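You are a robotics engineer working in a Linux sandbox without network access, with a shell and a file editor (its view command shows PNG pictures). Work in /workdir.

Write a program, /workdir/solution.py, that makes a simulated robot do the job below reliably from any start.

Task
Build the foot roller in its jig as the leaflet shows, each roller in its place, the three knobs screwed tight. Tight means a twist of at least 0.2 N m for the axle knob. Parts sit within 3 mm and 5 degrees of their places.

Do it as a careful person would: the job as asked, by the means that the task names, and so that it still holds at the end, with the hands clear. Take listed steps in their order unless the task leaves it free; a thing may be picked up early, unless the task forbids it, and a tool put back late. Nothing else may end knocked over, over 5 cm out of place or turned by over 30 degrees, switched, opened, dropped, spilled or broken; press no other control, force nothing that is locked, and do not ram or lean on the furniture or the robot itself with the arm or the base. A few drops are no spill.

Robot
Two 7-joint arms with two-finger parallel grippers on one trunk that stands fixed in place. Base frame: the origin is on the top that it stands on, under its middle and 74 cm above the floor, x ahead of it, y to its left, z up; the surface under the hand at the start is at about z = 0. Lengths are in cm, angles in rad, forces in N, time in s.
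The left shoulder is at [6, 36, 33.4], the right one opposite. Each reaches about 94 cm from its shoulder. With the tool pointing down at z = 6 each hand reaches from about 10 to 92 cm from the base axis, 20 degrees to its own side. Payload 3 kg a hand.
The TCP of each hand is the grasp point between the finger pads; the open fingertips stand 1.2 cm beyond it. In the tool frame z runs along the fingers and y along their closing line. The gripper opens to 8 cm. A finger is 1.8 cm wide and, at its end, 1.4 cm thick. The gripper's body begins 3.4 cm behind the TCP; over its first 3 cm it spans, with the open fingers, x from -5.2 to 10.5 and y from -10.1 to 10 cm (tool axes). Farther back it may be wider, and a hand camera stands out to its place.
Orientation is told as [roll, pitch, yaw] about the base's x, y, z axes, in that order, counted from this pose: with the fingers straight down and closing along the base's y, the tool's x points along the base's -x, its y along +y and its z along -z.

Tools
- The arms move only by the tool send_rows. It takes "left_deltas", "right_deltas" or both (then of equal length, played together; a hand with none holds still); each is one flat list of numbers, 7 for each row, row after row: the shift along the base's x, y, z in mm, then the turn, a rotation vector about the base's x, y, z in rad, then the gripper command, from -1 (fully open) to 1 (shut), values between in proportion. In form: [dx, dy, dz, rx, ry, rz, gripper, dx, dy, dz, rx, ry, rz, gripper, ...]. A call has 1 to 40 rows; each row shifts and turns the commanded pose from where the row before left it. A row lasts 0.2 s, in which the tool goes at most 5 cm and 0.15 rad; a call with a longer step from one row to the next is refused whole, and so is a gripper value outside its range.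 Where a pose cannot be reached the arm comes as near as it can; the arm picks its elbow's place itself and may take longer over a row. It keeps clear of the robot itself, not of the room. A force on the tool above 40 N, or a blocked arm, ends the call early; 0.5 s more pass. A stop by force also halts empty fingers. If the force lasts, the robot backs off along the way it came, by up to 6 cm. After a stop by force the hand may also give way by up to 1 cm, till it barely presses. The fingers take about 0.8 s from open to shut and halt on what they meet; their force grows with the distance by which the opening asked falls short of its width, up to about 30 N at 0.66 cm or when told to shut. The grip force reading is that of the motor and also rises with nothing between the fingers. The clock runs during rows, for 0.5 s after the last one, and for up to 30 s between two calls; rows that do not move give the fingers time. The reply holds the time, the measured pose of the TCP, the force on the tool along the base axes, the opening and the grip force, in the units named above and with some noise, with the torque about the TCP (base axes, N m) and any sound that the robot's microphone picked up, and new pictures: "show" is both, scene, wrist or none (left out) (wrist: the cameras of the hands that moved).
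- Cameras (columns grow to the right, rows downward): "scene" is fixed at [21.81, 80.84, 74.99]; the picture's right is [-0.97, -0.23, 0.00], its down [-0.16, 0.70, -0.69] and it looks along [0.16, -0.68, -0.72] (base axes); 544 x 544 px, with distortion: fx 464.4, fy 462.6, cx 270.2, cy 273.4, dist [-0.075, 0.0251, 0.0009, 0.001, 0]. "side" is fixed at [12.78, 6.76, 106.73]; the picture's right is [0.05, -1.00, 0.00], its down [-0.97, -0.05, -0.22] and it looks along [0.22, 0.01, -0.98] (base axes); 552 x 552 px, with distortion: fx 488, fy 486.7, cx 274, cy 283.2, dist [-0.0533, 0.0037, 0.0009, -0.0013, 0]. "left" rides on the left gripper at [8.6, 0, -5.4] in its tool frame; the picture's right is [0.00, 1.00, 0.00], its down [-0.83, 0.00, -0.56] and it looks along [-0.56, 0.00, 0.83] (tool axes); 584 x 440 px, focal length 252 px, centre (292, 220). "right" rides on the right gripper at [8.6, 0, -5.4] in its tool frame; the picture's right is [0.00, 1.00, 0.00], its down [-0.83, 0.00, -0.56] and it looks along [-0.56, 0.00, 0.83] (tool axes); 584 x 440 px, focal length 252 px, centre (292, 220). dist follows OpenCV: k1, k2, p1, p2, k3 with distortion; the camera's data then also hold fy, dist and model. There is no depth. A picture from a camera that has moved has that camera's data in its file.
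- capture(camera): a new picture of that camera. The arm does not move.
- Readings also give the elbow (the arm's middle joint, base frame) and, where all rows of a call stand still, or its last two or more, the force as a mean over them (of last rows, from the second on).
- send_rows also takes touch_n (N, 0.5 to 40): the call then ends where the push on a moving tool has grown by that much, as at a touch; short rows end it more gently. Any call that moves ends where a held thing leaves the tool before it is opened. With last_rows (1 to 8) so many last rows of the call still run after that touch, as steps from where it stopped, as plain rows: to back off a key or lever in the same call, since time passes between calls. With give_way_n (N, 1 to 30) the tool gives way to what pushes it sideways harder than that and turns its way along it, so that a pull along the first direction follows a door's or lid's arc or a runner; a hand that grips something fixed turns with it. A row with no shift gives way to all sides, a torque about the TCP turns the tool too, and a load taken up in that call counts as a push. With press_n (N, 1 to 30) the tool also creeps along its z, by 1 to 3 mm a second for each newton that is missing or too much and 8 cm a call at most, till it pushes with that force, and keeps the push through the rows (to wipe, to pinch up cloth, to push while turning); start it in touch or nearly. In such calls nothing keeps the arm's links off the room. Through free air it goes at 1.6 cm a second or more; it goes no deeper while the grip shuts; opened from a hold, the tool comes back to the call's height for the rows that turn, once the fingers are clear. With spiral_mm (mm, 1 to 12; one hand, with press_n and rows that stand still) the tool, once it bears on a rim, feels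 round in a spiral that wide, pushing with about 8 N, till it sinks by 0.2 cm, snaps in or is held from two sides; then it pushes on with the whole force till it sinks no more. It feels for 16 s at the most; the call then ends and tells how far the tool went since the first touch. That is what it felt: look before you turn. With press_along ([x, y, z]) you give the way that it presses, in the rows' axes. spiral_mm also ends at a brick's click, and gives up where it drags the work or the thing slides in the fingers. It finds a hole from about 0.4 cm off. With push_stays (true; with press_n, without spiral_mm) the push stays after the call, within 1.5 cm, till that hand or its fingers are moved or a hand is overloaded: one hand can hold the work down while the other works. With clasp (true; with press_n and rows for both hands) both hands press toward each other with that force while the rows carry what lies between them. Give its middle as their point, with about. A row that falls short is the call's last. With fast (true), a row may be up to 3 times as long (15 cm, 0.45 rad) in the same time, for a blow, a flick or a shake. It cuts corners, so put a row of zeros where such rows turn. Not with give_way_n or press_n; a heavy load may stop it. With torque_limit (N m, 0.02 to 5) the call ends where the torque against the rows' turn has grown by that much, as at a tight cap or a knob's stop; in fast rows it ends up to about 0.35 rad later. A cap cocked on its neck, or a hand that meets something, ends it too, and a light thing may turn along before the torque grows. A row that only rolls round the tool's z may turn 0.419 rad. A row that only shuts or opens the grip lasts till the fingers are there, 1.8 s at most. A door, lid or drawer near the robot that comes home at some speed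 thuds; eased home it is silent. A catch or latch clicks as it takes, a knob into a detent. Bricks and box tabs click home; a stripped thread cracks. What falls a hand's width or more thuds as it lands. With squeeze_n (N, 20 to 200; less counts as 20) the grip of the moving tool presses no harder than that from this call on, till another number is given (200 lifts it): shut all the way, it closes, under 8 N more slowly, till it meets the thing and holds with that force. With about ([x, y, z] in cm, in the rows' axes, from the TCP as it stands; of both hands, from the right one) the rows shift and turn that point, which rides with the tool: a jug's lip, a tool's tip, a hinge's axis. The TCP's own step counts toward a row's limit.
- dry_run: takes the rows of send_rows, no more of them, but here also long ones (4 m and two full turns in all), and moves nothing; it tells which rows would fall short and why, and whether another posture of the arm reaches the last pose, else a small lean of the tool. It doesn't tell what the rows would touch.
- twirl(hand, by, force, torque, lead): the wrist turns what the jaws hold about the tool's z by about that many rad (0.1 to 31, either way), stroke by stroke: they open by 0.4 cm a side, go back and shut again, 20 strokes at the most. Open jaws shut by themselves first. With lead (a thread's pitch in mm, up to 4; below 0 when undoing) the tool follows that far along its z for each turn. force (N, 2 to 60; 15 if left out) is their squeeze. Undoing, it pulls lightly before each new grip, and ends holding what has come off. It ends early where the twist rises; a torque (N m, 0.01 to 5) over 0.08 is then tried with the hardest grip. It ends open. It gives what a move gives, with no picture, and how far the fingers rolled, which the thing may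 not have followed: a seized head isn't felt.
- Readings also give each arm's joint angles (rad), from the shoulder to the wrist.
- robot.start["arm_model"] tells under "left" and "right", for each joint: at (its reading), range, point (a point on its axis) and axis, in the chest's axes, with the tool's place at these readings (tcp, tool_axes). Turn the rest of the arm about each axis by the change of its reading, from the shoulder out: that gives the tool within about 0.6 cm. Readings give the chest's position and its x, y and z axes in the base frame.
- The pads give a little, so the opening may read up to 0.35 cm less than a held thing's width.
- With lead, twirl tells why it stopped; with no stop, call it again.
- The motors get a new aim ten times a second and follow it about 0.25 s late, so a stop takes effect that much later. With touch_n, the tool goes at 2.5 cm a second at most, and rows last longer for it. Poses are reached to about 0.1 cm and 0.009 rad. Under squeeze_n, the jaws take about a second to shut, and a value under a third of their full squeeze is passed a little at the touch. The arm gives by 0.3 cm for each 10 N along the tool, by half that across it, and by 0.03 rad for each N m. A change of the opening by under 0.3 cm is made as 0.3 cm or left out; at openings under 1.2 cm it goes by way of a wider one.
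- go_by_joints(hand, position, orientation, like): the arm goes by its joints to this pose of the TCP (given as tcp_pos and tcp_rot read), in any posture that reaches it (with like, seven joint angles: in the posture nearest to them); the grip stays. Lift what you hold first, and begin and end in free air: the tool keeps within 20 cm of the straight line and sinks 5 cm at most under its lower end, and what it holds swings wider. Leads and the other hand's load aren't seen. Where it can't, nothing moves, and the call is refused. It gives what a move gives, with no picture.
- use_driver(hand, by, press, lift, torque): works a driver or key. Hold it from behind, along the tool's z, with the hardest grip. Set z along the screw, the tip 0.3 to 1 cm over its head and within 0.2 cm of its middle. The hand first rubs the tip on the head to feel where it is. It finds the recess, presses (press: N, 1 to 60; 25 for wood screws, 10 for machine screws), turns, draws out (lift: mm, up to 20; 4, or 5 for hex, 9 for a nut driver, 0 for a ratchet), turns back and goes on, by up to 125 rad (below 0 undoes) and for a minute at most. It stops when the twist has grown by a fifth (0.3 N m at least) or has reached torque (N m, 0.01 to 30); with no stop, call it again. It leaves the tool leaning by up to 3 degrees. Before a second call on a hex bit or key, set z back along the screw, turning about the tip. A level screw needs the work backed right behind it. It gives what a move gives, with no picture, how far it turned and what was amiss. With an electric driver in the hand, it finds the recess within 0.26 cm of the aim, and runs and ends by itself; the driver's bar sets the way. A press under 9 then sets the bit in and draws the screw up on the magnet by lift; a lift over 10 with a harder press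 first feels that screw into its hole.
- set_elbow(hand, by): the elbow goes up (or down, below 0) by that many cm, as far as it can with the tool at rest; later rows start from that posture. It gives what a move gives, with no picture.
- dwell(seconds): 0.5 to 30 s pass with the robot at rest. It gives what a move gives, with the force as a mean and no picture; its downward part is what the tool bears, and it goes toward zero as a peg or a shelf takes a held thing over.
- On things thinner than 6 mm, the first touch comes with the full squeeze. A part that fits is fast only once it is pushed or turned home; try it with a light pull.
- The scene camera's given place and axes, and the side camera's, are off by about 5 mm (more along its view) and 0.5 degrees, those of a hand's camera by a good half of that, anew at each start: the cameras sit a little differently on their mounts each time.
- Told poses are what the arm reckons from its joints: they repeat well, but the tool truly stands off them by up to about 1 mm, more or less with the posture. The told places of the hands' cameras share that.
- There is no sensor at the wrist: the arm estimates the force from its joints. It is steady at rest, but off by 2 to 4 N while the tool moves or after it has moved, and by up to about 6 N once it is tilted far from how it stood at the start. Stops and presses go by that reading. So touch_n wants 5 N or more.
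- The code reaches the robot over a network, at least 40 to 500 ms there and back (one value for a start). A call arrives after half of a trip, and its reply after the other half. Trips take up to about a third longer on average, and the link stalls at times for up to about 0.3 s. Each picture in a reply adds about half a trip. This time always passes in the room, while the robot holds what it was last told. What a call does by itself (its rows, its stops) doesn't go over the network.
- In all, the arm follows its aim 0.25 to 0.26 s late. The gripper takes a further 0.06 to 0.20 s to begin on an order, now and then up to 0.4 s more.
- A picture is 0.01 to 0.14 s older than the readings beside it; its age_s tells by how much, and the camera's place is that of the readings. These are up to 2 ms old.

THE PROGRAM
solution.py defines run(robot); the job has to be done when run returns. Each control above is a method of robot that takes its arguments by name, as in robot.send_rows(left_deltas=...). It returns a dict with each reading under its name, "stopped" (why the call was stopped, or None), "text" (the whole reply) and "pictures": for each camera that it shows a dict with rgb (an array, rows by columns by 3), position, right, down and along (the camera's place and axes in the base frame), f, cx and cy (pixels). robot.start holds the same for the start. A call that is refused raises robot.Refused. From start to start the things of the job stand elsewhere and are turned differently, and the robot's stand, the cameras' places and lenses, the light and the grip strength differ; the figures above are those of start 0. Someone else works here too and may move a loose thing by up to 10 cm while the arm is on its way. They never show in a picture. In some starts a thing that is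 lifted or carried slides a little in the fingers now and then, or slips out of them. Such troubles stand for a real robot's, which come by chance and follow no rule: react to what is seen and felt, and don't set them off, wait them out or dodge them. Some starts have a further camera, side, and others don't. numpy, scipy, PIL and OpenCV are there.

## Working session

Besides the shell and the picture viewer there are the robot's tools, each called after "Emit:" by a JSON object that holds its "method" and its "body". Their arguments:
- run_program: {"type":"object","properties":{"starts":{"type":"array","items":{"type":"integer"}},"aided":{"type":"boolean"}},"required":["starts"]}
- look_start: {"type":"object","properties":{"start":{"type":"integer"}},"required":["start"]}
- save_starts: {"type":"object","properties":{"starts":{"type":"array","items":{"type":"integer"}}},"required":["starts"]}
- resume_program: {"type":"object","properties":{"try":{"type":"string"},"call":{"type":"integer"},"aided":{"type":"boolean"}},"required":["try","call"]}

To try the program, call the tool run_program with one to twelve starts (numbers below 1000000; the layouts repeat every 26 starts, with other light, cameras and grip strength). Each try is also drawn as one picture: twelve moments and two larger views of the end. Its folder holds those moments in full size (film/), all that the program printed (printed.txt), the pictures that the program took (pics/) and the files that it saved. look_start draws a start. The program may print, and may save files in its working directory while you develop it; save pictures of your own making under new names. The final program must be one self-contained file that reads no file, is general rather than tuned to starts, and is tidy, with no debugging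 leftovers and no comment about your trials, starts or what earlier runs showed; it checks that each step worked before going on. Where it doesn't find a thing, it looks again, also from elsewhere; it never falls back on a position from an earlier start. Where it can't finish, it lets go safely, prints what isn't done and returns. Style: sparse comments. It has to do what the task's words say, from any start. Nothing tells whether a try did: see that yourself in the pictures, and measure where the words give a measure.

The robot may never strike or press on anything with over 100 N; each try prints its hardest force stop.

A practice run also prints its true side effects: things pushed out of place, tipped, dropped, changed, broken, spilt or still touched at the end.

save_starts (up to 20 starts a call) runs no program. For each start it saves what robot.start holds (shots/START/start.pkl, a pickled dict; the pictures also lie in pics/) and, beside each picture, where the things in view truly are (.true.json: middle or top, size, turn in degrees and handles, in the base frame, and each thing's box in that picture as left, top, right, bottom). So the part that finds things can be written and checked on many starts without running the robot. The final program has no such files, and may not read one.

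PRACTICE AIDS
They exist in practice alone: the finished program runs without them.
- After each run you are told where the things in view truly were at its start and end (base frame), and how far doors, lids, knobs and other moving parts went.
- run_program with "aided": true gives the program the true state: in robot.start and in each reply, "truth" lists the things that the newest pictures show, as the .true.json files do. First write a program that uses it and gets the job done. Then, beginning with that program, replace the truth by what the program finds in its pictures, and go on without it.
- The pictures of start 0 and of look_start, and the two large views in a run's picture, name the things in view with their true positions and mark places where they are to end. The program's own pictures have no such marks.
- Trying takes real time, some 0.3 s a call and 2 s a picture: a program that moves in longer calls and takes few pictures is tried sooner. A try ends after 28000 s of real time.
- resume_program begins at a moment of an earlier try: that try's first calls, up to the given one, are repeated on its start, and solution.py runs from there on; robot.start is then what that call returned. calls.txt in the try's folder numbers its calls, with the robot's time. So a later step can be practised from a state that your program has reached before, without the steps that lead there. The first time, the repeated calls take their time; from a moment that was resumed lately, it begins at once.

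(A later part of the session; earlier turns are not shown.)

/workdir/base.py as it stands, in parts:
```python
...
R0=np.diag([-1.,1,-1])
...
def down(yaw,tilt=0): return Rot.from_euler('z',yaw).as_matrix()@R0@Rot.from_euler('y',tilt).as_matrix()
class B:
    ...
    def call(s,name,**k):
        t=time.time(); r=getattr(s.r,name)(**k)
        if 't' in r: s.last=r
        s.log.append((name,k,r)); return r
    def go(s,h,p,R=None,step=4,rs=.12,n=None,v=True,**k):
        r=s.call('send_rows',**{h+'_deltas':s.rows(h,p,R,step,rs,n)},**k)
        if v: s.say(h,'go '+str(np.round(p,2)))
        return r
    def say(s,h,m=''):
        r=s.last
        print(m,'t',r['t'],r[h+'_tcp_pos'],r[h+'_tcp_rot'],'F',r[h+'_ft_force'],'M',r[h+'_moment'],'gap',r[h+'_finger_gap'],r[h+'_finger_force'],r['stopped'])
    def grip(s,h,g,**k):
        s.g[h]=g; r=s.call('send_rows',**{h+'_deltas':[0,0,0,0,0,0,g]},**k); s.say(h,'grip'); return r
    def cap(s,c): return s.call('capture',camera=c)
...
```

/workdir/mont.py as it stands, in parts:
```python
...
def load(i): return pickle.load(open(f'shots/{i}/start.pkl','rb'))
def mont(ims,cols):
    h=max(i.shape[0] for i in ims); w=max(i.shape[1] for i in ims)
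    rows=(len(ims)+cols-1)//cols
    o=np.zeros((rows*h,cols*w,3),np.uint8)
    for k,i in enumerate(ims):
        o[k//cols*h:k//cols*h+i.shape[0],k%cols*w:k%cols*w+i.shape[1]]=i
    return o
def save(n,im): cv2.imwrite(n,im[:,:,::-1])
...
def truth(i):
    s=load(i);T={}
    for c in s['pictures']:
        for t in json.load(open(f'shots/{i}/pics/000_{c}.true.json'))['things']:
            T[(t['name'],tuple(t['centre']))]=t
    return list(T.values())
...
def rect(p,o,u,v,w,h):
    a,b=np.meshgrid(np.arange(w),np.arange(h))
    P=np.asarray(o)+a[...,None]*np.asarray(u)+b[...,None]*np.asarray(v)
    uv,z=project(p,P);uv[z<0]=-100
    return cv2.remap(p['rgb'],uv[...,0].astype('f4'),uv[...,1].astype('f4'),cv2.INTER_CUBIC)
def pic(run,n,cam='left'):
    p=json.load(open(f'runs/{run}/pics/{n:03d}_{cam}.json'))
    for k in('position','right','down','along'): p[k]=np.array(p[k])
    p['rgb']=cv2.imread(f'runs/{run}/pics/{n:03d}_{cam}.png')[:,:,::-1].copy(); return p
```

View /workdir/v/a.png

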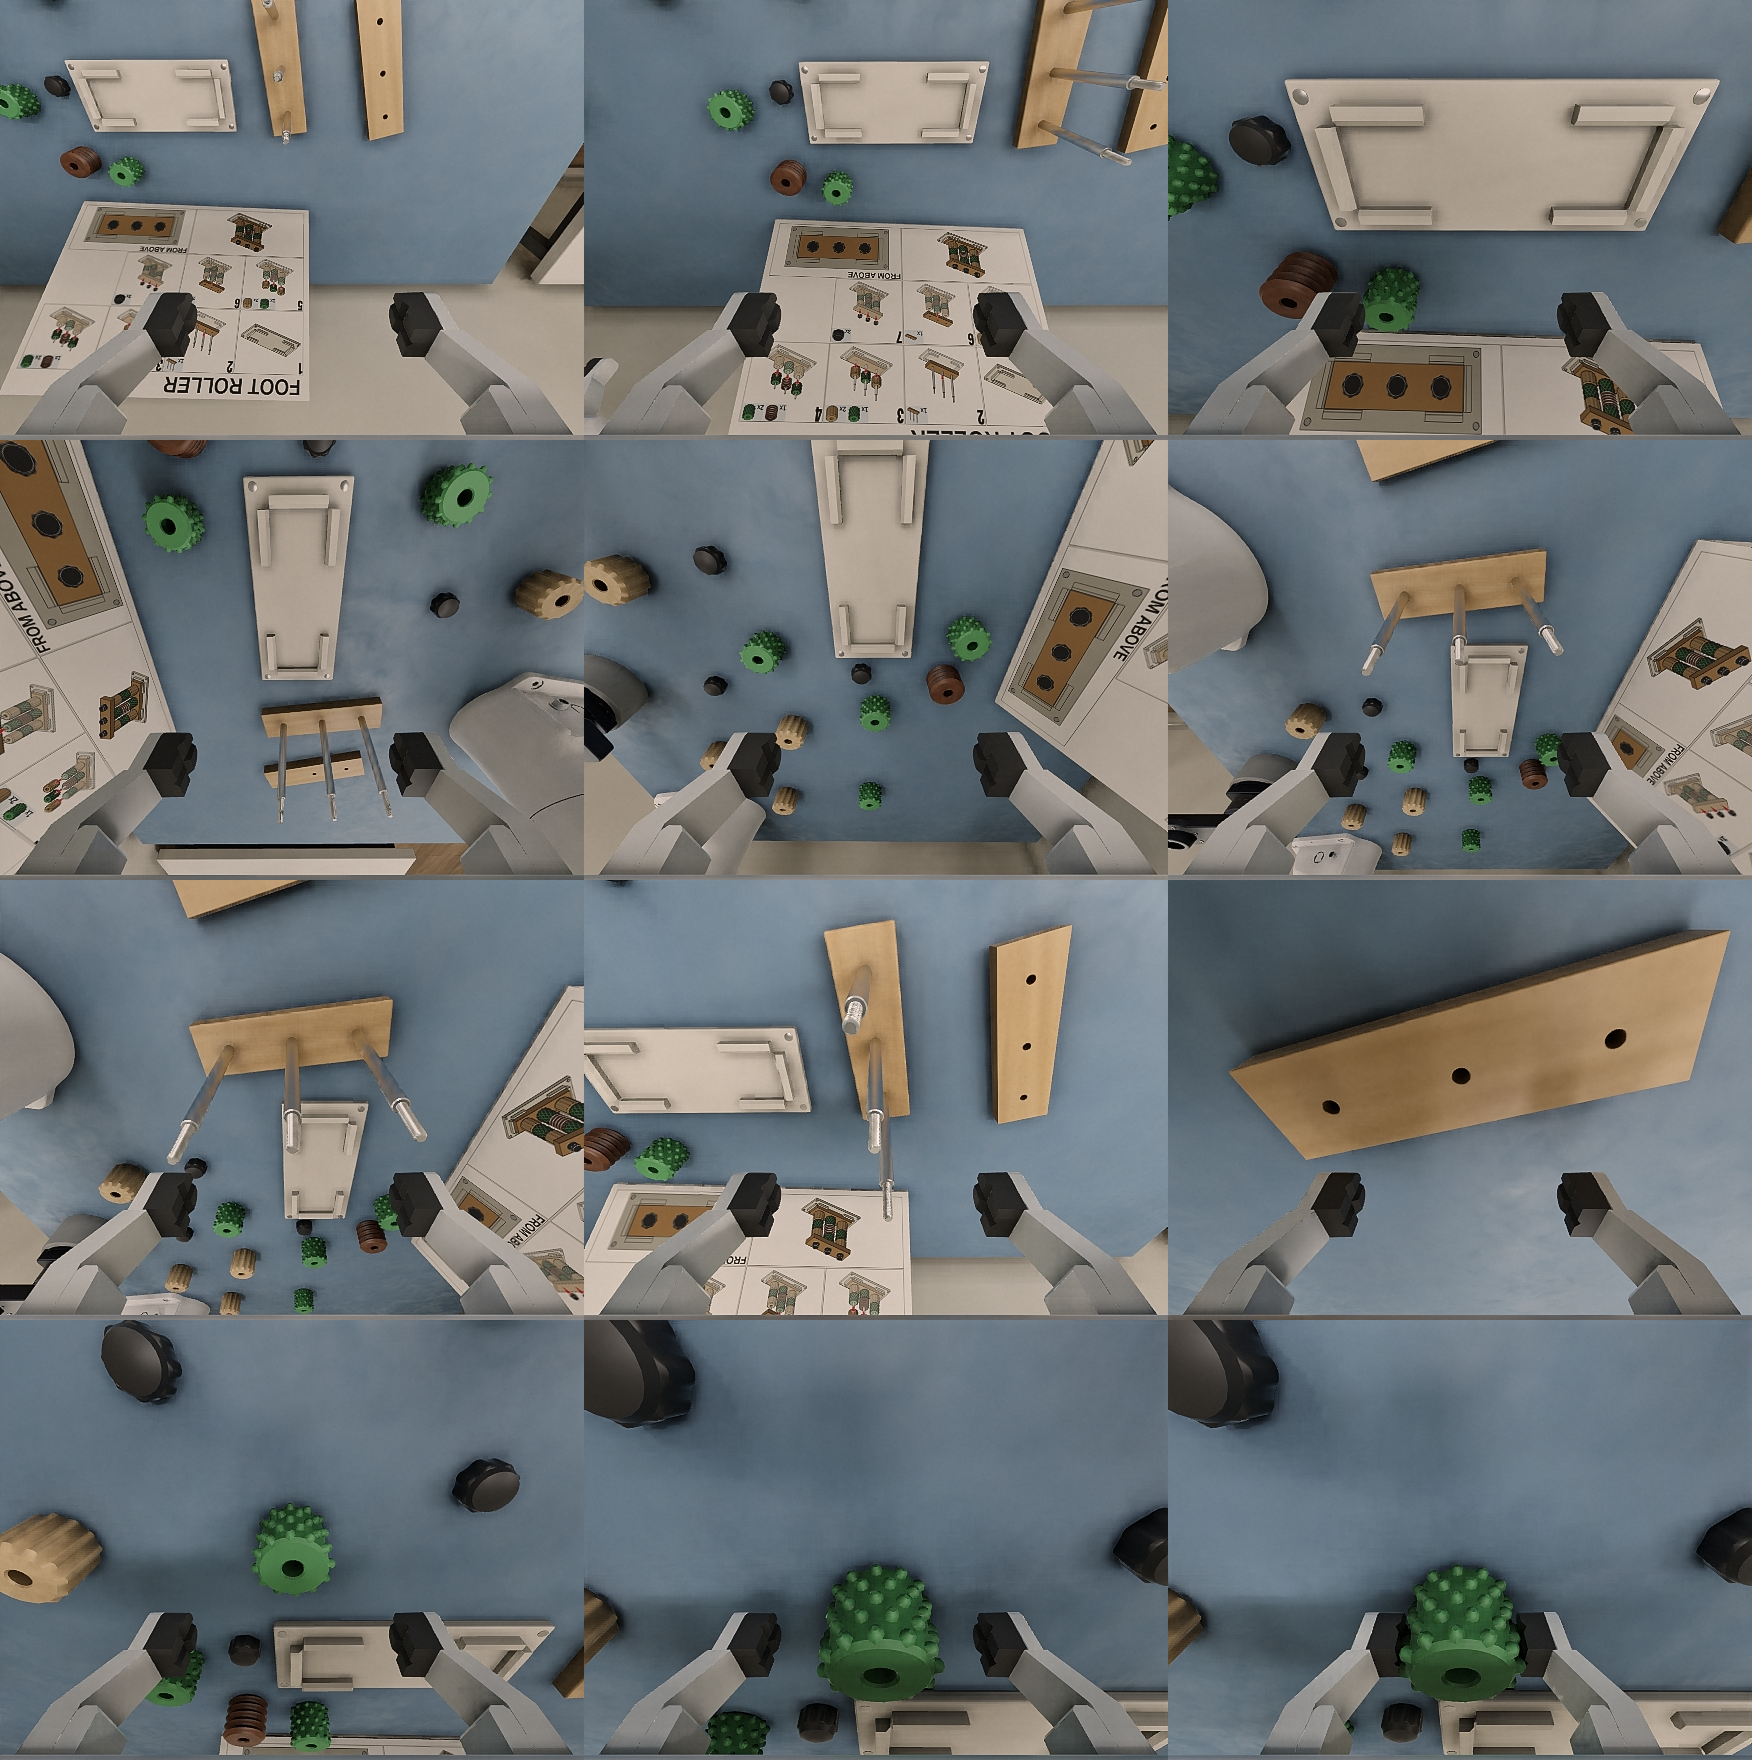

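```bash
cd /workdir; python3 -c "
import pickle
st,log=pickle.load(open('runs/003_start0/log.pkl','rb'))
for n,k,r in log:
    if 't' in r: print(r['left_tcp_pos'],r['left_tcp_rot'][2],r['left_joint angles'],r['left_elbow'],r.get(\"left joints allow a turn about the tool's z of\"))
for n,k,r in log[-4:]: print([l for l in r['text'].split('\n') if not l.startswith(('left_','right_','chest'))])
"; python3 -c "
from mont import *
for i in range(26):
    s=load(i); print(i,s['chest position'],s['right_joint angles'],s['left_joint angles'],{tuple(t['foot_top_z'])[0] for t in truth(i)}, s['pictures']['left']['f'],s['pictures']['right']['f'], 'dist' in s['pictures']['left'])
"
```

```text
[40.0, 36.01, 36.0] 0.0 [-0.005, -0.686, 0.005, 2.632, 0.003, 1.19, -0.003] [-7.61, 35.89, 63.1] [4.712, -3.142]
[40.0, 13.93, 29.99] 0.0 [0.188, -0.422, 0.377, 2.566, 0.18, 0.983, 0.435] [-0.41, 34.12, 65.4] [4.363, -2.269]
[39.97, 13.98, 9.96] 0.002 [0.127, 0.101, 0.422, 2.709, -0.103, 0.346, 0.646] [16.1, 31.29, 64.1] [5.061, -1.396]
[39.98, 14.04, 22.01] 0.0 [0.159, -0.276, 0.431, 2.667, 0.173, 0.735, 0.447] [4.1, 32.79, 65.9] [4.363, -2.269]
[38.1, 14.06, 22.03] 1.569 [-0.047, -0.375, 0.682, 2.705, 0.33, 0.768, 1.927] [0.6, 30.52, 65.2] [5.934, -0.698]
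[37.92, 14.0, 22.05] 0.002 [0.218, -0.33, 0.407, 2.717, 0.188, 0.74, 0.464] [2.31, 33.51, 65.8] [4.363, -2.269]
[38.08, 14.02, 22.03] -1.576 [0.454, -0.302, 0.155, 2.712, 0.07, 0.737, -1.028] [4.0, 35.6, 66.0] [2.793, -3.84]
[33.85, 34.62, 21.97] -1.567 [0.314, -0.757, -0.342, 3.033, -0.305, 0.857, -1.302] [-8.39, 43.6, 61.68] [2.967, -3.491]
[33.77, 34.53, 17.94] -1.567 [0.698, -0.777, -0.871, 3.033, -0.798, 0.846, -0.977] [-4.0, 52.7, 59.61] [2.094, -2.967]
[33.78, 34.67, 18.01] -0.005 [0.693, -0.778, -0.871, 3.032, -0.794, 0.852, 0.578] [-4.1, 52.59, 59.59] [2.094, -1.396]
[34.26, 48.5, 19.99] -0.002 [0.457, -0.867, -1.037, 2.908, -0.887, 1.0, 0.213] [-10.1, 51.8, 56.99] [4.014, -3.316]
[34.25, 51.96, 20.01] 1.578 [0.202, -0.635, -0.84, 2.892, -0.646, 0.819, 1.525] [-6.8, 44.89, 62.1] [5.585, -1.745]
[34.37, 52.04, 5.02] 1.565 [-0.178, 0.161, -0.222, 2.906, 0.422, 0.086, 0.75] [18.5, 40.08, 63.3] [5.585, -1.92]
[34.25, 51.93, 22.01] 1.567 [-0.154, -0.565, -0.412, 2.901, -0.311, 0.791, 1.281] [-4.92, 37.59, 64.1] [5.585, -1.745]
[24.3, 6.26, 21.94] 0.005 [2.168, -1.042, -1.199, 2.747, -1.026, 1.22, 1.78] [26.81, 53.03, 51.89] [5.585, -1.745]
[24.36, 6.37, 8.03] 0.0 [2.449, -0.913, -1.749, 2.742, -1.428, 0.906, 1.937] [31.09, 46.3, 51.57] [5.585, -0.524]
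[24.24, 6.25, 2.58] 0.0 [2.616, -0.956, -1.979, 2.679, -1.621, 0.848, 2.044] [33.79, 43.31, 48.92] [5.585, 0.0]
[24.24, 6.28, 2.6] 0.0 [2.615, -0.956, -1.979, 2.681, -1.62, 0.85, 2.044] [33.82, 43.4, 49.02] [5.585, 0.0]
[24.24, 6.28, 2.6] 0.0 [2.615, -0.956, -1.979, 2.681, -1.621, 0.848, 2.044] [33.79, 43.39, 48.89] [5.585, 0.0]
[24.34, 6.35, 12.06] 0.0 [2.328, -0.902, -1.566, 2.773, -1.295, 0.956, 1.876] [28.99, 48.3, 53.01] [5.585, -0.175]
[15.68, 0.04, 11.9] -1.197 [2.709, -0.988, -1.609, 2.691, -1.323, 1.044, 0.983] [33.59, 39.6, 50.51] [4.538, -1.745]
[19.27, 11.45, 11.97] -1.204 [1.895, -0.503, -1.131, 3.032, -0.972, 0.559, 0.504] [16.91, 45.08, 62.79] [0.0, -1.571]
[19.28, 11.42, 11.97] -1.203 [1.897, -0.503, -1.133, 3.03, -0.97, 0.562, 0.506] [16.99, 45.1, 62.79] [0.0, -1.571]
[19.32, 11.5, 12.2] -1.203 [1.885, -0.518, -1.124, 3.032, -0.97, 0.576, 0.501] [17.01, 45.62, 62.61] [0.0, -1.571]
['t: 56.0', "left hand out of reach, approached as far as the arm can: row 4 (row 4: the arm would meet the robot's body; short by 2.0 cm and 0.0 rad)", "left joints allow a turn about the tool's z of: [0.0, -1.571]"]
['t: 57.0', "left hand out of reach, approached as far as the arm can: row 1 (row 1: the arm would meet the robot's body; short by 3.2 cm and 0.0 rad)", "left joints allow a turn about the tool's z of: [0.0, -1.571]"]
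['taken']
['t: 58.5', "left hand out of reach, approached as far as the arm can: row 1 (row 1: the arm would meet the robot's body; short by 3.6 cm and 0.0 rad)", "left joints allow a turn about the tool's z of: [0.0, -1.571]"]
0 [0.02, -0.0, 33.39] [0.298, 0.063, 0.093, 2.227, -0.007, 0.85, 0.396] [-0.01, -0.18, 0.0, 2.332, 0.0, 0.99, -0.012] {0.0} 251.7 251.7 False
1 [0.0, 0.02, 33.4] [0.038, -0.019, 0.002, 2.314, 0.0, 0.846, 0.04] [0.422, 0.133, 0.113, 2.035, -0.016, 0.972, 0.545] {0.0} 251.7 251.7 False
2 [-0.0, -0.01, 33.37] [0.054, -0.066, 0.051, 2.162, 0.005, 1.045, 0.101] [0.253, -0.185, 0.115, 2.271, 0.024, 1.054, 0.354] {0.0} 251.7 251.7 False
3 [0.02, -0.02, 33.4] [0.049, -0.908, -0.344, 2.822, -0.288, 1.211, -0.063] [0.59, 0.538, -0.021, 1.539, 0.012, 1.065, 0.567] {0.0} 251.7 251.7 False
4 [0.0, -0.01, 33.39] [0.611, 0.031, 0.084, 2.075, -0.003, 1.035, 0.696] [-0.232, -0.483, -0.007, 2.517, -0.007, 1.108, -0.237] {0.0} 251.7 251.7 False
5 [-0.01, -0.02, 33.39] [0.222, -0.079, 0.099, 2.232, 0.009, 0.99, 0.316] [0.127, 0.209, 0.093, 1.894, -0.021, 1.04, 0.23] {0.0} 251.7 251.7 False
6 [0.01, 0.0, 33.4] [-0.113, -0.166, -0.005, 2.393, -0.002, 0.915, -0.117] [0.464, 0.079, 0.072, 1.951, -0.005, 1.114, 0.538] {0.0} 251.7 251.7 False
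7 [-0.02, 0.0, 33.41] [0.361, 0.106, 0.079, 2.009, -0.01, 1.025, 0.443] [-0.047, -0.152, 0.019, 2.508, 0.003, 0.784, -0.031] {0.0} 251.7 251.7 False
8 [-0.01, 0.0, 33.39] [-0.368, -0.447, 0.01, 2.615, 0.005, 0.974, -0.361] [0.588, 0.333, 0.028, 1.751, -0.01, 1.058, 0.621] {0.0} 251.7 251.7 False
9 [-0.0, 0.0, 33.41] [-1.426, -0.405, -0.113, 2.449, -0.054, 1.098, -1.508] [0.218, 0.562, 0.653, 1.58, -0.367, 1.126, 0.956] {0.0} 251.7 251.7 False
10 [0.0, -0.0, 33.41] [0.555, 0.337, 0.084, 1.621, -0.03, 1.185, 0.644] [-0.332, -0.295, -0.003, 2.417, -0.002, 1.018, -0.335] {0.0} 251.7 251.7 False
11 [-0.0, -0.01, 33.4] [0.586, 0.473, 0.089, 1.618, -0.047, 1.052, 0.689] [-0.463, -0.49, 0.04, 2.669, 0.026, 0.962, -0.44] {0.0} 251.7 251.7 False
12 [0.02, 0.0, 33.4] [0.571, 0.346, 0.082, 1.686, -0.031, 1.114, 0.66] [-0.333, -0.391, 0.024, 2.665, 0.012, 0.869, -0.318] {0.0} 251.7 251.7 False
13 [0.01, -0.0, 33.38] [-0.012, -0.117, 0.009, 2.391, 0.005, 0.866, -0.002] [0.239, 0.255, 0.115, 1.806, -0.033, 1.082, 0.365] {0.0} 251.7 251.7 False
14 [-0.0, 0.01, 33.39] [-0.093, -0.133, 0.017, 2.26, 0.005, 1.016, -0.073] [0.307, 0.159, 0.091, 1.841, -0.016, 1.141, 0.403] {0.0} 251.7 251.7 False
15 [0.01, -0.01, 33.39] [-0.007, -0.387, 0.017, 2.436, 0.005, 1.094, 0.007] [0.272, 0.354, 0.079, 1.686, -0.031, 1.101, 0.36] {0.0} 251.7 251.7 False
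16 [-0.0, 0.02, 33.4] [0.22, 0.084, 0.094, 2.058, -0.009, 0.998, 0.319] [0.105, -0.093, 0.101, 2.402, 0.012, 0.833, 0.195] {0.0} 251.7 251.7 False
17 [0.02, 0.02, 33.39] [0.616, 0.374, 0.077, 1.525, -0.03, 1.244, 0.698] [-0.559, -0.377, 0.035, 2.712, 0.017, 0.806, -0.539] {0.0} 251.7 251.7 False
18 [0.0, 0.01, 33.41] [-0.143, -0.173, -0.005, 2.377, -0.002, 0.937, -0.147] [0.421, 0.148, 0.101, 1.962, -0.017, 1.033, 0.531] {0.0} 251.7 251.7 False
19 [-0.01, 0.01, 33.41] [-1.559, -0.3, 0.007, 2.573, 0.003, 0.869, -1.553] [0.688, 0.204, 0.08, 2.028, -0.021, 0.911, 0.78] {0.0} 251.7 251.7 False
20 [-0.0, -0.01, 33.4] [0.356, 0.14, 0.087, 2.021, -0.014, 0.983, 0.45] [0.075, -0.319, 0.047, 2.461, 0.017, 1.0, 0.112] {0.0} 251.7 251.7 False
21 [0.01, 0.0, 33.42] [-0.098, -0.309, 0.028, 2.499, 0.014, 0.949, -0.079] [0.394, 0.101, 0.066, 1.962, -0.007, 1.079, 0.466] {0.0} 251.7 251.7 False
22 [0.01, -0.03, 33.39] [-0.133, -0.079, -0.005, 2.389, -0.002, 0.829, -0.136] [0.412, 0.232, 0.075, 1.813, -0.019, 1.094, 0.492] {0.0} 251.7 251.7 False
23 [-0.01, -0.0, 33.39] [-1.52, -0.316, -0.03, 2.56, -0.012, 0.899, -1.541] [0.677, 0.426, 0.052, 1.459, -0.023, 1.257, 0.731] {0.0} 251.7 251.7 False
24 [0.0, 0.01, 33.4] [0.408, 0.3, 0.089, 1.765, -0.03, 1.079, 0.506] [-0.127, -0.293, -0.003, 2.351, -0.002, 1.084, -0.131] {0.0} 251.7 251.7 False
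25 [-0.01, -0.0, 33.41] [0.155, 0.194, 0.105, 1.878, -0.023, 1.072, 0.271] [0.054, 0.091, 0.014, 2.126, -0.002, 0.923, 0.07] {0.0} 251.7 251.7 False
```

View /workdir/runs/003_start0/film.png

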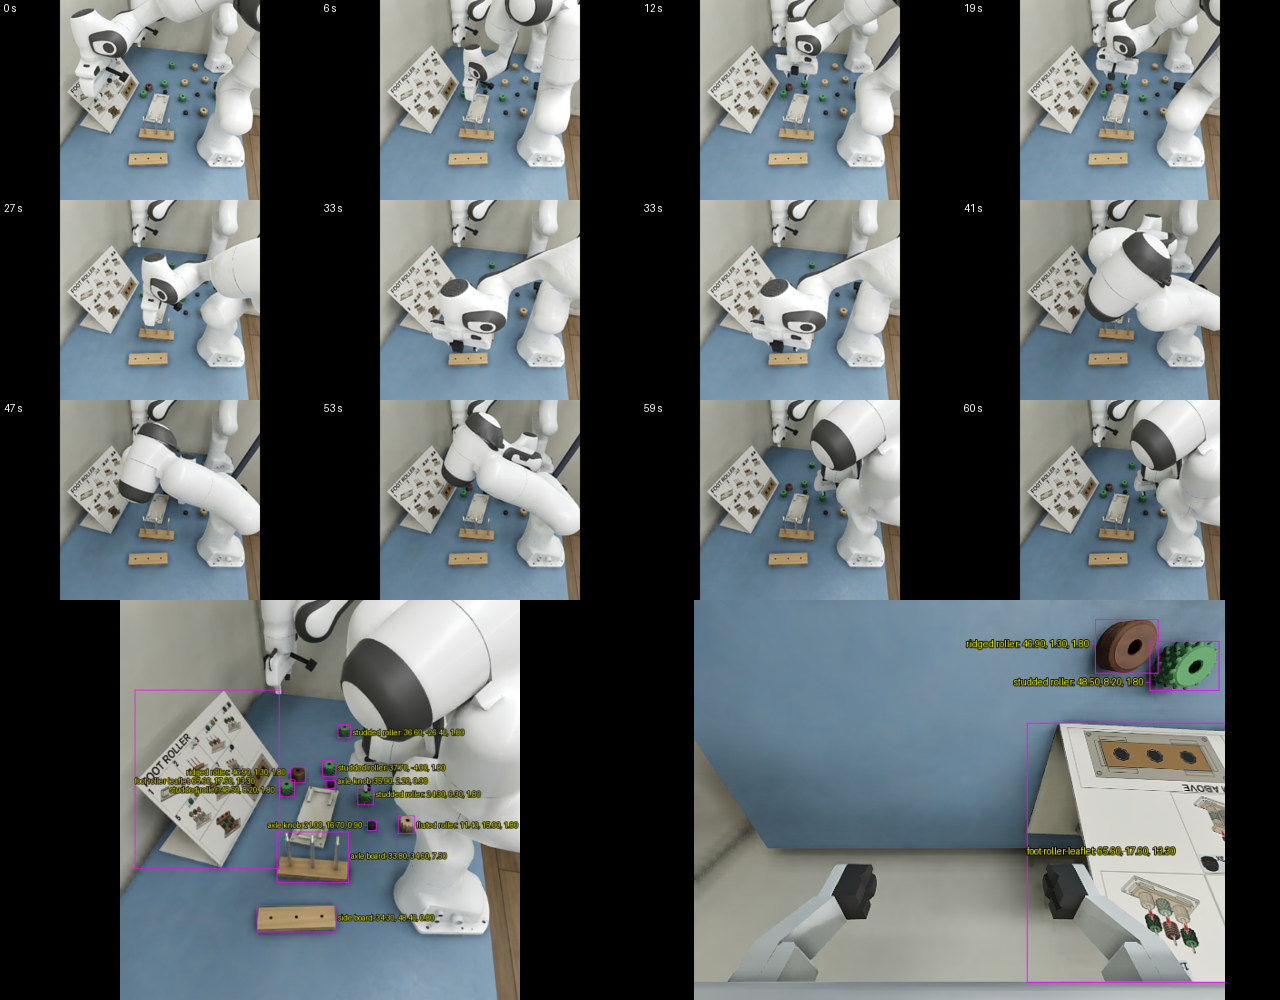

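```bash
cd /workdir; python3 -c "
from mont import *
def z(n,x0,y0,x1,y1,k):
    return cv2.resize(pic('003_start0',n)['rgb'][y0:y1,x0:x1],None,fx=k,fy=k,interpolation=cv2.INTER_CUBIC)
a=z(7,105,65,565,245,3)
b=z(19,150,100,450,300,3); c=z(34,200,230,400,400,3)[:, 60:540]
o=np.zeros((1140,1380,3),'u1');o[:540]=a;o[540:,:900]=b;o[540:1050,900:]=c
save('v/a.png',o)
"
```

```text
(no output)
```

View /workdir/v/a.png

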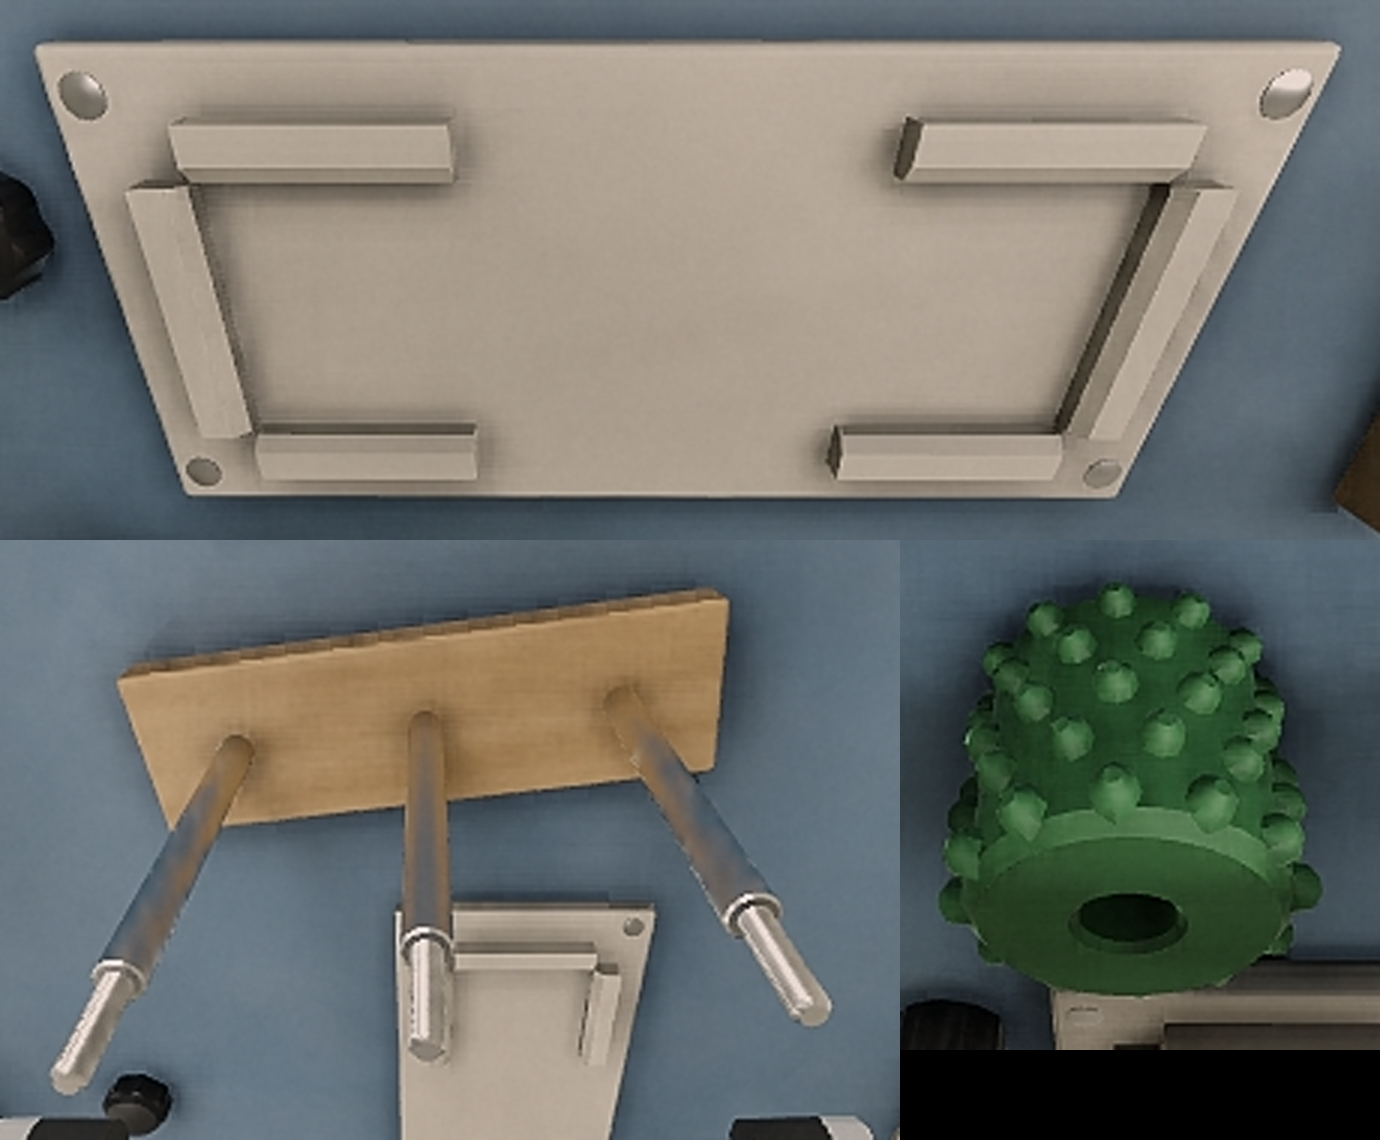

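```bash
cd /workdir; cat > vis0.py <<'E'
import numpy as np, cv2
from scipy.spatial.transform import Rotation as Rot
from scipy.optimize import least_squares
class View:
    def __init__(s,p):
        s.rgb=p['rgb'].astype('f4'); s.p0=np.array(p['position'],float)
        s.R0=Rot.from_matrix(np.stack([p['right'],p['down'],p['along']],1)).as_matrix()
        s.f=p['f']; s.c=np.array([p['cx'],p['cy']])-.5; s.set(np.zeros(6))
    def set(s,d):
        s.p=s.p0+s.R0@d[:3]; s.R=s.R0@Rot.from_rotvec(d[3:6]).as_matrix(); s.k=1+(d[6] if len(d)>6 else 0)
    def project(s,P):
        c=(np.asarray(P,float)-s.p)@s.R
        return s.c+s.f*s.k*c[...,:2]/c[...,2:]
    def plane(s,uv,z):
        uv=np.asarray(uv,float);d=np.concatenate([(uv-s.c)/s.f/s.k,np.ones(uv.shape[:-1]+(1,))],-1)@s.R.T
        return s.p+d*((z-s.p[2])/d[...,2:])
    def sample(s,uv,im=None):
        return cv2.remap(s.rgb if im is None else im,uv[...,0].astype('f4'),uv[...,1].astype('f4'),cv2.INTER_CUBIC,borderMode=cv2.BORDER_REPLICATE)
def box(x,y,a,L,W,z0,z1):
    c,s=np.cos(a),np.sin(a)
    return np.array([[x+c*u*L/2-s*v*W/2,y+s*u*L/2+c*v*W/2,z] for z in(z0,z1) for u,v in((1,1),(-1,1),(-1,-1),(1,-1))])
def hull_samples(v,V,step=4,trim=3):
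    uv=v.project(V);h=cv2.convexHull(uv.astype('f4'),returnPoints=False)[:,0];out=[]
    for i,j in zip(h,np.roll(h,-1)):
        L=np.linalg.norm(uv[j]-uv[i])
        if L<2*trim+step: continue
        for t in np.arange(trim,L-trim,step)/L: out.append((i,j,t))
    o=np.array(out);i,j,t=o[:,0].astype(int),o[:,1].astype(int),o[:,2:]
    p=uv[i]*(1-t)+uv[j]*t;d=uv[j]-uv[i];d/=np.linalg.norm(d,axis=1)[:,None];n=np.stack([d[:,1],-d[:,0]],1)
    n*=np.sign(((p-uv.mean(0))*n).sum(1))[:,None]
    return i,j,p,n
def edges(v,p,n,L,feat):
    o=np.arange(-L,L+.01,.25);t=n[:,::-1]*[1,-1]
    pr=sum(v.sample(p[:,None]+n[:,None]*o[:,None]+k*t[:,None],feat) for k in(-1,0,1))/3
    g=pr[:,6:]-pr[:,:-6];k=g[:,1:-1].argmax(1)+1;r=np.arange(len(k))
    a,b,c=g[r,k-1],g[r,k],g[r,k+1];off=o[k+3]+.25*np.clip(.5*(a-c)/(a-2*b+c-1e-9),-1,1)
    H,W=feat.shape
    ok=(p[:,0]>4)&(p[:,0]<W-5)&(p[:,1]>4)&(p[:,1]<H-5)
    return p+n*off[:,None],b*ok
def line_res(v,V,i,j,q):
    uv=v.project(V);d=uv[j]-uv[i];d/=np.linalg.norm(d,axis=1)[:,None];e=q-uv[i]
    return e[:,0]*d[:,1]-e[:,1]*d[:,0]
E
cat > t1.py <<'E'
from mont import *; from vis0 import *
np.set_printoptions(precision=3,suppress=True,linewidth=150)
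vs={n:View(pic('003_start0',n)) for n in (2,4,7,11,15,17,19,22,27)}
v=vs[7]; print(v.plane(np.array([[37,44],[1339,46],[1118,496],[186,495]])/3+[105,65],.6))
names=['jig','axle','side']
x=np.r_[np.zeros(7), 38,15.7,np.pi/2,22.6,9.6,.6, 33.8,34.6,np.radians(-173),34.3,48.4,np.radians(15),17.6,5.2,1.6]
def shapes(x): return [box(*x[7:12],0,x[12]),box(*x[13:16],x[19],x[20],0,x[21]),box(*x[16:19],x[19],x[20],0,x[21])]
use={0:(2,4,7,11,15,17),1:(2,4,11,17,19,22),2:(2,22,27)}
for L in (12,6,3,2.5):
    obs=[]
    for k,V in enumerate(shapes(x)):
        for n in use[k]:
            v=vs[n];v.set(x[:7]);i,j,p,nn=hull_samples(v,V)
            q,w=edges(v,p,nn,L,v.rgb[...,2]-v.rgb[...,0]);m=w>10
            obs.append((k,n,i[m],j[m],q[m]))
    def res(x,sep=False):
        S=shapes(x);r=[]
        for v in vs.values(): v.set(x[:7])
        for k,n,i,j,q in obs: r.append(line_res(vs[n],S[k],i,j,q))
        return r if sep else np.concatenate(r+[[x[6]*1e4]])
    x=least_squares(res,x,loss='cauchy',f_scale=L/8,x_scale='jac').x
    print(x[:3],np.degrees(x[3:6]),x[6:])
for o,r in zip(obs,res(x,True)): print(o[:2],len(r),np.median(r),np.median(abs(r)))
np.save('x0.npy',x)
# each view on its own
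for k,n,i,j,q in obs:
    v=vs[n];S=shapes(x)[k]
    d=least_squares(lambda d:line_res(v,S+d,i,j,q),np.zeros(3),loss='cauchy',f_scale=.3);print(k,n,d.x,np.median(abs(d.fun)))
ims=[rect(dict(rgb=vs[n].rgb.astype('u1'),position=vs[n].p,right=vs[n].R[:,0],down=vs[n].R[:,1],along=vs[n].R[:,2],f=251.7,cx=291.5,cy=219.5),[x[7]+6,x[8]+12.5,z],[0,-.02,0],[-.02,0,0],1250,600) for n,z in((7,x[12]),(11,x[12]+.8))]
save('v/a.png',mont(ims,1))
E
python3 t1.py
```

```text
[[32.651  4.858  0.6  ]
 [32.641 27.353  0.6  ]
 [42.264 27.528  0.6  ]
 [42.347  4.78   0.6  ]]
[-0.  0.  0.] [-0. -0. -0.] [ 0.    37.506 15.7    1.571 22.6    9.602  0.6   33.8   34.6   -3.019 34.3   48.4    0.262 17.6    5.2    1.6  ]
[ 0.017 -0.006  0.213] [ 0.054 -0.138  0.057] [ 0.    37.467 15.994  1.572 22.323  9.572  0.634 33.737 34.589 -3.013 34.291 48.368  0.26  17.516  5.17   1.517]
[ 0.004 -0.002  0.212] [ 0.059 -0.116  0.068] [ 0.    37.466 16.012  1.572 22.339  9.572  0.647 33.738 34.588 -3.013 34.298 48.368  0.26  17.511  5.169  1.523]
[ 0.002 -0.001  0.214] [ 0.063 -0.112  0.066] [ 0.    37.466 16.012  1.571 22.34   9.574  0.643 33.738 34.588 -3.013 34.298 48.368  0.26  17.51   5.17   1.522]
(0, 2) 109 0.05590414935356766 0.0769824015675813
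(0, 4) 126 0.177749667480637 0.19245552137516458
(0, 7) 263 -0.07889610418680351 0.13541211158837285
(0, 11) 144 0.09956644128942882 0.19120944001219325
(0, 15) 123 0.05215769324172115 0.14668998357493912
(0, 17) 81 0.055444386726892836 0.2189694271850846
(1, 2) 70 0.11089591606413651 0.19459635986551138
(1, 4) 77 -0.13140836037062265 0.3407499264154805
(1, 11) 64 -0.3021909845802464 0.3472748440078641
(1, 17) 97 -0.2622296113774034 0.26916490005228866
(1, 19) 110 -0.2785911298699104 0.2788260530512816
(1, 22) 118 -0.05754243227255795 0.16967406931375478
(2, 2) 72 0.0562712397757259 0.6456839972393675
(2, 22) 119 0.16589550134548592 0.25112521671809285
(2, 27) 291 0.024631458817174323 0.09428053810569814
0 2 [-0.008  0.009  0.033] 0.05693975862607112
0 4 [-0.021 -0.019  0.09 ] 0.15345362852357236
0 7 [ 0.01   0.001 -0.008] 0.14055134338375136
0 11 [-0.012 -0.     0.06 ] 0.16709155632423078
0 15 [-0.01   0.032  0.049] 0.13378694798149304
0 17 [-0.04   0.076  0.053] 0.07751029760264164
1 2 [-0.056 -0.011  0.241] 0.1562189583112641
1 4 [ 0.165  0.284 -0.542] 0.0998836733293571
1 11 [-0.03   0.175 -0.113] 0.27550426178673826
1 17 [-0.024 -0.026 -0.089] 0.2043286859450184
1 19 [ 0.008 -0.019 -0.07 ] 0.20046710654488464
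1 22 [ 0.002  0.007 -0.032] 0.13006871453411373
2 2 [ 0.296  0.517 -1.092] 0.18914486814712728
2 22 [-0.026 -0.018  0.053] 0.16103245043231285
2 27 [ 0.002 -0.002  0.001] 0.09057487338907322
```

```bash
cd /workdir; cat > t2.py <<'E'
from mont import *; from vis0 import *
np.set_printoptions(precision=3,suppress=True,linewidth=150)
x=np.load('x0.npy')
def V(n):
    v=View(pic('003_start0',n));v.set(x[:7]);return v
v=V(27);g=v.rgb.mean(2)
for u in ((163,226),(293,195),(447,158)):
    m=np.zeros_like(g);y0,x0=u[1]-20,u[0]-20;w=g[y0:y0+41,x0:x0+41];bg=np.median(w);a=np.clip((bg-w)/(bg-w.min()),0,1);a=a>.5
    ys,xs=np.nonzero(a);P=v.plane(np.c_[xs+x0,ys+y0],1.6);print(P.mean(0),4*P[:,:2].std(0))
v=V(19)
for u in ((70,1075),(428,1047),(815,1010)):
    print('tip',v.plane(np.array([u[0],u[1]-540])/3+[150,100]-1/3,15.0))
for u in ((118,978),(428,945),(752,913)):
    print('sh',[v.plane(np.array([u[0],u[1]-540])/3+[150,100]-1/3,z) for z in(12.5,12.7)])
print(np.linalg.norm(np.diff(v.plane(np.array([[402,405],[454,405]])/3+[150,100],12.6),axis=0)),np.linalg.norm(np.diff(v.plane(np.array([[411,490],[446,490]])/3+[150,100],14.7),axis=0)))
v=V(34)
f=lambda a,b:v.plane(np.array([a-900+60,b-540])/3+[200,230]-1/3,3.6)
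print(f(1078,918),f(1180,918),f(1069,922),f(1189,922),f(972,915),f(1283,915),f(1128,837),f(1128,995))
v=V(7)
f=lambda a,b,z:v.plane(np.array([a,b])/3+[105,65]-1/3,z)
print('fence',f(190,183,.6),f(1152,183,.6),f(1058,425,.6),f(258,425,.6))
for z in(1.2,1.4,1.6): print(z,f(172,126,z),f(1207,124,z),f(1061,479,z),f(259,479,z))
im=[cv2.resize(pic('003_start0',32)['rgb'][0:200,80:560],None,fx=3,fy=3,interpolation=cv2.INTER_CUBIC)]
save('v/a.png',(255*(im[0]/255)**.6).astype('u1'))
E
python3 t2.py
```

```text
[39.835 49.803  1.6  ] [0.714 0.732]
[34.302 48.333  1.6  ] [0.722 0.73 ]
[28.755 46.856  1.6  ] [0.726 0.739]
tip [28.178 34.105 15.   ]
tip [33.789 34.721 15.   ]
tip [39.471 35.483 15.   ]
sh [array([28.062, 33.978, 12.5  ]), array([28.167, 34.147, 12.7  ])]
sh [array([33.799, 34.755, 12.5  ]), array([33.798, 34.909, 12.7  ])]
sh [array([39.448, 35.465, 12.5  ]), array([39.342, 35.606, 12.7  ])]
0.9258695970988727 0.5437660825708579
[23.973  5.813  3.6  ] [23.969  6.916  3.6  ] [24.057  5.713  3.6  ] [24.052  7.018  3.6  ] [23.915  4.672  3.6  ] [23.904  8.021  3.6  ] [22.466  6.342  3.6  ] [25.765  6.368  3.6  ]
fence [34.997  6.934  0.6  ] [34.984 24.947  0.6  ] [40.24  25.117  0.6  ] [40.292  7.029  0.6  ]
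1.2 [33.902  7.171  1.2  ] [33.864 25.017  1.2  ] [41.305 25.25   1.2  ] [41.368  7.014  1.2  ]
1.4 [33.868  7.268  1.4  ] [33.83  24.861  1.4  ] [41.166 25.09   1.4  ] [41.228  7.113  1.4  ]
1.6 [33.834  7.364  1.6  ] [33.797 24.704  1.6  ] [41.027 24.93   1.6  ] [41.088  7.212  1.6  ]
```

View /workdir/v/a.png

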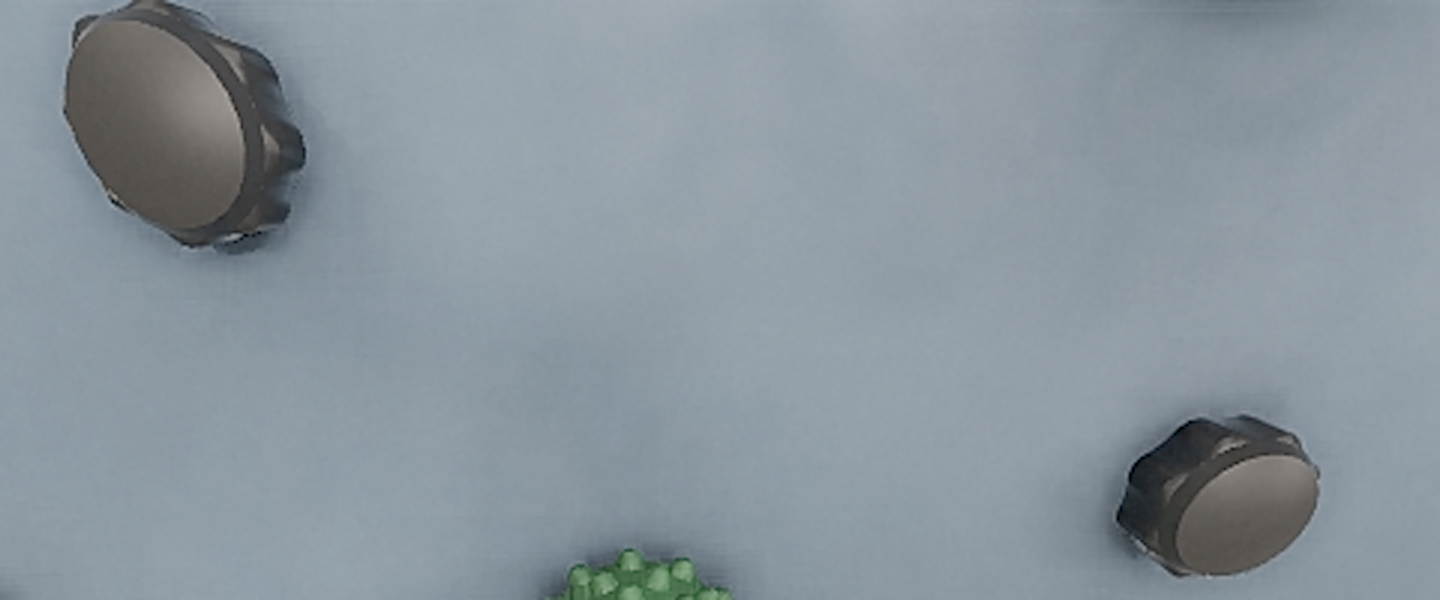

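```bash
cd /workdir; cat > kin0.py <<'E'
def rotations(axis,angle):
    K=np.cross(np.eye(3),axis);a=angle[...,None,None]
    return np.eye(3)+np.sin(a)*K+(1-np.cos(a))*(K@K)
class Kin:
    def __init__(s,start,h):
        m=start['arm_model'][h];o=np.array(start['chest position'])
        s.at=np.array(m['at']);s.lo,s.hi=np.array(m['range']).T
        s.pt=np.array(m['point'])+o;s.ax=np.array(m['axis']);s.ax/=np.linalg.norm(s.ax,axis=1)[:,None]
        s.tcp=np.array(m['tcp'])+o;s.R=Rot.from_matrix(np.array(m['tool_axes']).T).as_matrix();s.sg=s.ax[0,2]
    def frames(s,q):
        R=np.broadcast_to(np.eye(3),(len(q),3,3));t=np.zeros((len(q),3));F=[(R,t)]
        for j in range(7):
            Q=rotations(s.ax[j],q[:,j]-s.at[j]);t=t+(R@(s.pt[j]-Q@s.pt[j])[...,None])[...,0];R=R@Q;F.append((R,t))
        return F
    def fk(s,q):
        R,t=s.frames(np.atleast_2d(q))[-1];return R@s.tcp+t,R@s.R
    def ik(s,p,R,q3=0.):
        p=np.atleast_2d(p).astype(float);R=np.reshape(R,(-1,3,3));d=p-s.pt[0];a=np.arctan2(d[:,1],d[:,0])
        yaw=np.arctan2(-R[:,0,1],R[:,1,1])
        q=np.tile([0,0,0,2.3,0,.85,0.],(len(p),1));q[:,2]=q3;q[:,0]=s.sg*a-q3
        q[:,6]=(s.sg*(a-yaw)+.785+np.pi)%(2*np.pi)-np.pi-.785
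        for _ in range(30):
            F=s.frames(q);Q,t=F[-1];c=Q@s.tcp+t
            e=np.c_[(p-c)/30,Rot.from_matrix(R@(Q@s.R).transpose(0,2,1)).as_rotvec()]
            J=np.stack([np.c_[np.cross(F[j][0]@s.ax[j],c-F[j][0]@s.pt[j]-F[j][1])/30,F[j][0]@s.ax[j]]*(j!=2) for j in range(7)],2)
            dq=(J.transpose(0,2,1)@np.linalg.solve(J@J.transpose(0,2,1)+1e-3*np.eye(6),e[...,None]))[...,0]
            q=np.clip(q+dq/np.maximum(1,abs(dq).max(1,keepdims=True)/.4),s.lo+.02,s.hi-.02)
        return q,np.linalg.norm(e,axis=1)<2e-3
def unrpy(R): return [float(x) for x in Rot.from_matrix(R@R0).as_euler('xyz')]
class B2(B):
    def __init__(s,robot,start=None):
        B.__init__(s,robot);s.k={h:Kin(start or robot.start,h) for h in('left','right')}
    def jump(s,h,p,R,q3=0.):
        q,ok=s.k[h].ik(p,R,q3);t=s.last['t'];q0=np.array(s.last[h+'_joint angles'])
        r=s.call('go_by_joints',hand=h,position=[float(x) for x in p],orientation=unrpy(R),like=[float(x) for x in q[0]])
        s.say(h,f'jump {np.round(p,2)} {ok} dt {r["t"]-t:.1f} dq {abs(q[0]-q0).max():.2f} err {np.round(r[h+"_joint angles"]-q[0],2)}');s.extra()
    def extra(s):
        e=[l for l in s.last['text'].split('\n') if not l.startswith(('left_','right_','chest','t:')) and 'joints allow' not in l]
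        if e: print('   >>',e)
    def fine(s,h,p,R,n=3):
        for i in range(n): s.go(h,p,R)
    def true(s,name):
        r=s.cap('side')
        for t in r.get('truth',[]):
            if name in t['name']: print('   ',t['name'],t['centre'],t['yaw'],t['tilt'],t['foot_top_z'])
E
cat base.py kin0.py > solution.py; cat >> solution.py <<'E'
def run(robot):
    b=B2(robot);h='left';H=np.pi/2
    b.jump('right',[50,-36,40],down(0))
    J=np.array([37.466,16.012,0]);Z=lambda z:np.array([0,0,z])
    A=np.array([33.76,34.59,0]);ya=-3.013+np.pi
    b.go(h,[53.9,36.5,36],down(0))
    b.jump(h,[36,34.6,24],down(ya))
    b.go(h,A+Z(20),down(ya));b.fine(h,A+Z(13),down(ya));b.cap(h)
    b.grip(h,1);b.cap(h)
    b.go(h,A+Z(18),down(ya));b.cap(h);b.true('axle board')
    b.jump(h,J+Z(18),down(-H));b.cap(h);b.true('axle board')
    b.fine(h,J+Z(15.5),down(-H));b.cap(h)
    b.go(h,J+Z(13.0),down(-H),touch_n=6);b.extra();b.true('axle board')
    b.grip(h,0);b.cap(h)
    b.go(h,J+Z(22),down(-H));b.cap(h);b.true('axle board')
    b.grip(h,-.6)
    for name,P,dy,yaw in(('stud',[24.3,6.3,0],0,-1.57),('flut',[24.9,-8.1,0],-5.73,-1.57)):
        P=np.array(P)
        b.jump(h,P+Z(22),down(yaw));b.go(h,P+Z(8),down(yaw));b.cap(h);b.go(h,P+Z(2.6),down(yaw));b.grip(h,1);b.cap(h)
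        b.go(h,P+Z(22),down(yaw));T=J+[0,dy,0]
        b.jump(h,T+Z(22),down(-H));b.cap(h)
        b.fine(h,T+Z(19),down(-H),2);b.cap(h)
        b.go(h,T+Z(13),down(-H),touch_n=6,step=1);b.extra();b.cap(h)
        b.grip(h,-.6);b.extra()
        b.go(h,T+Z(22),down(-H));b.extra();b.cap(h);b.true(name)
    b.save()
E
```

```text
(no output)
```

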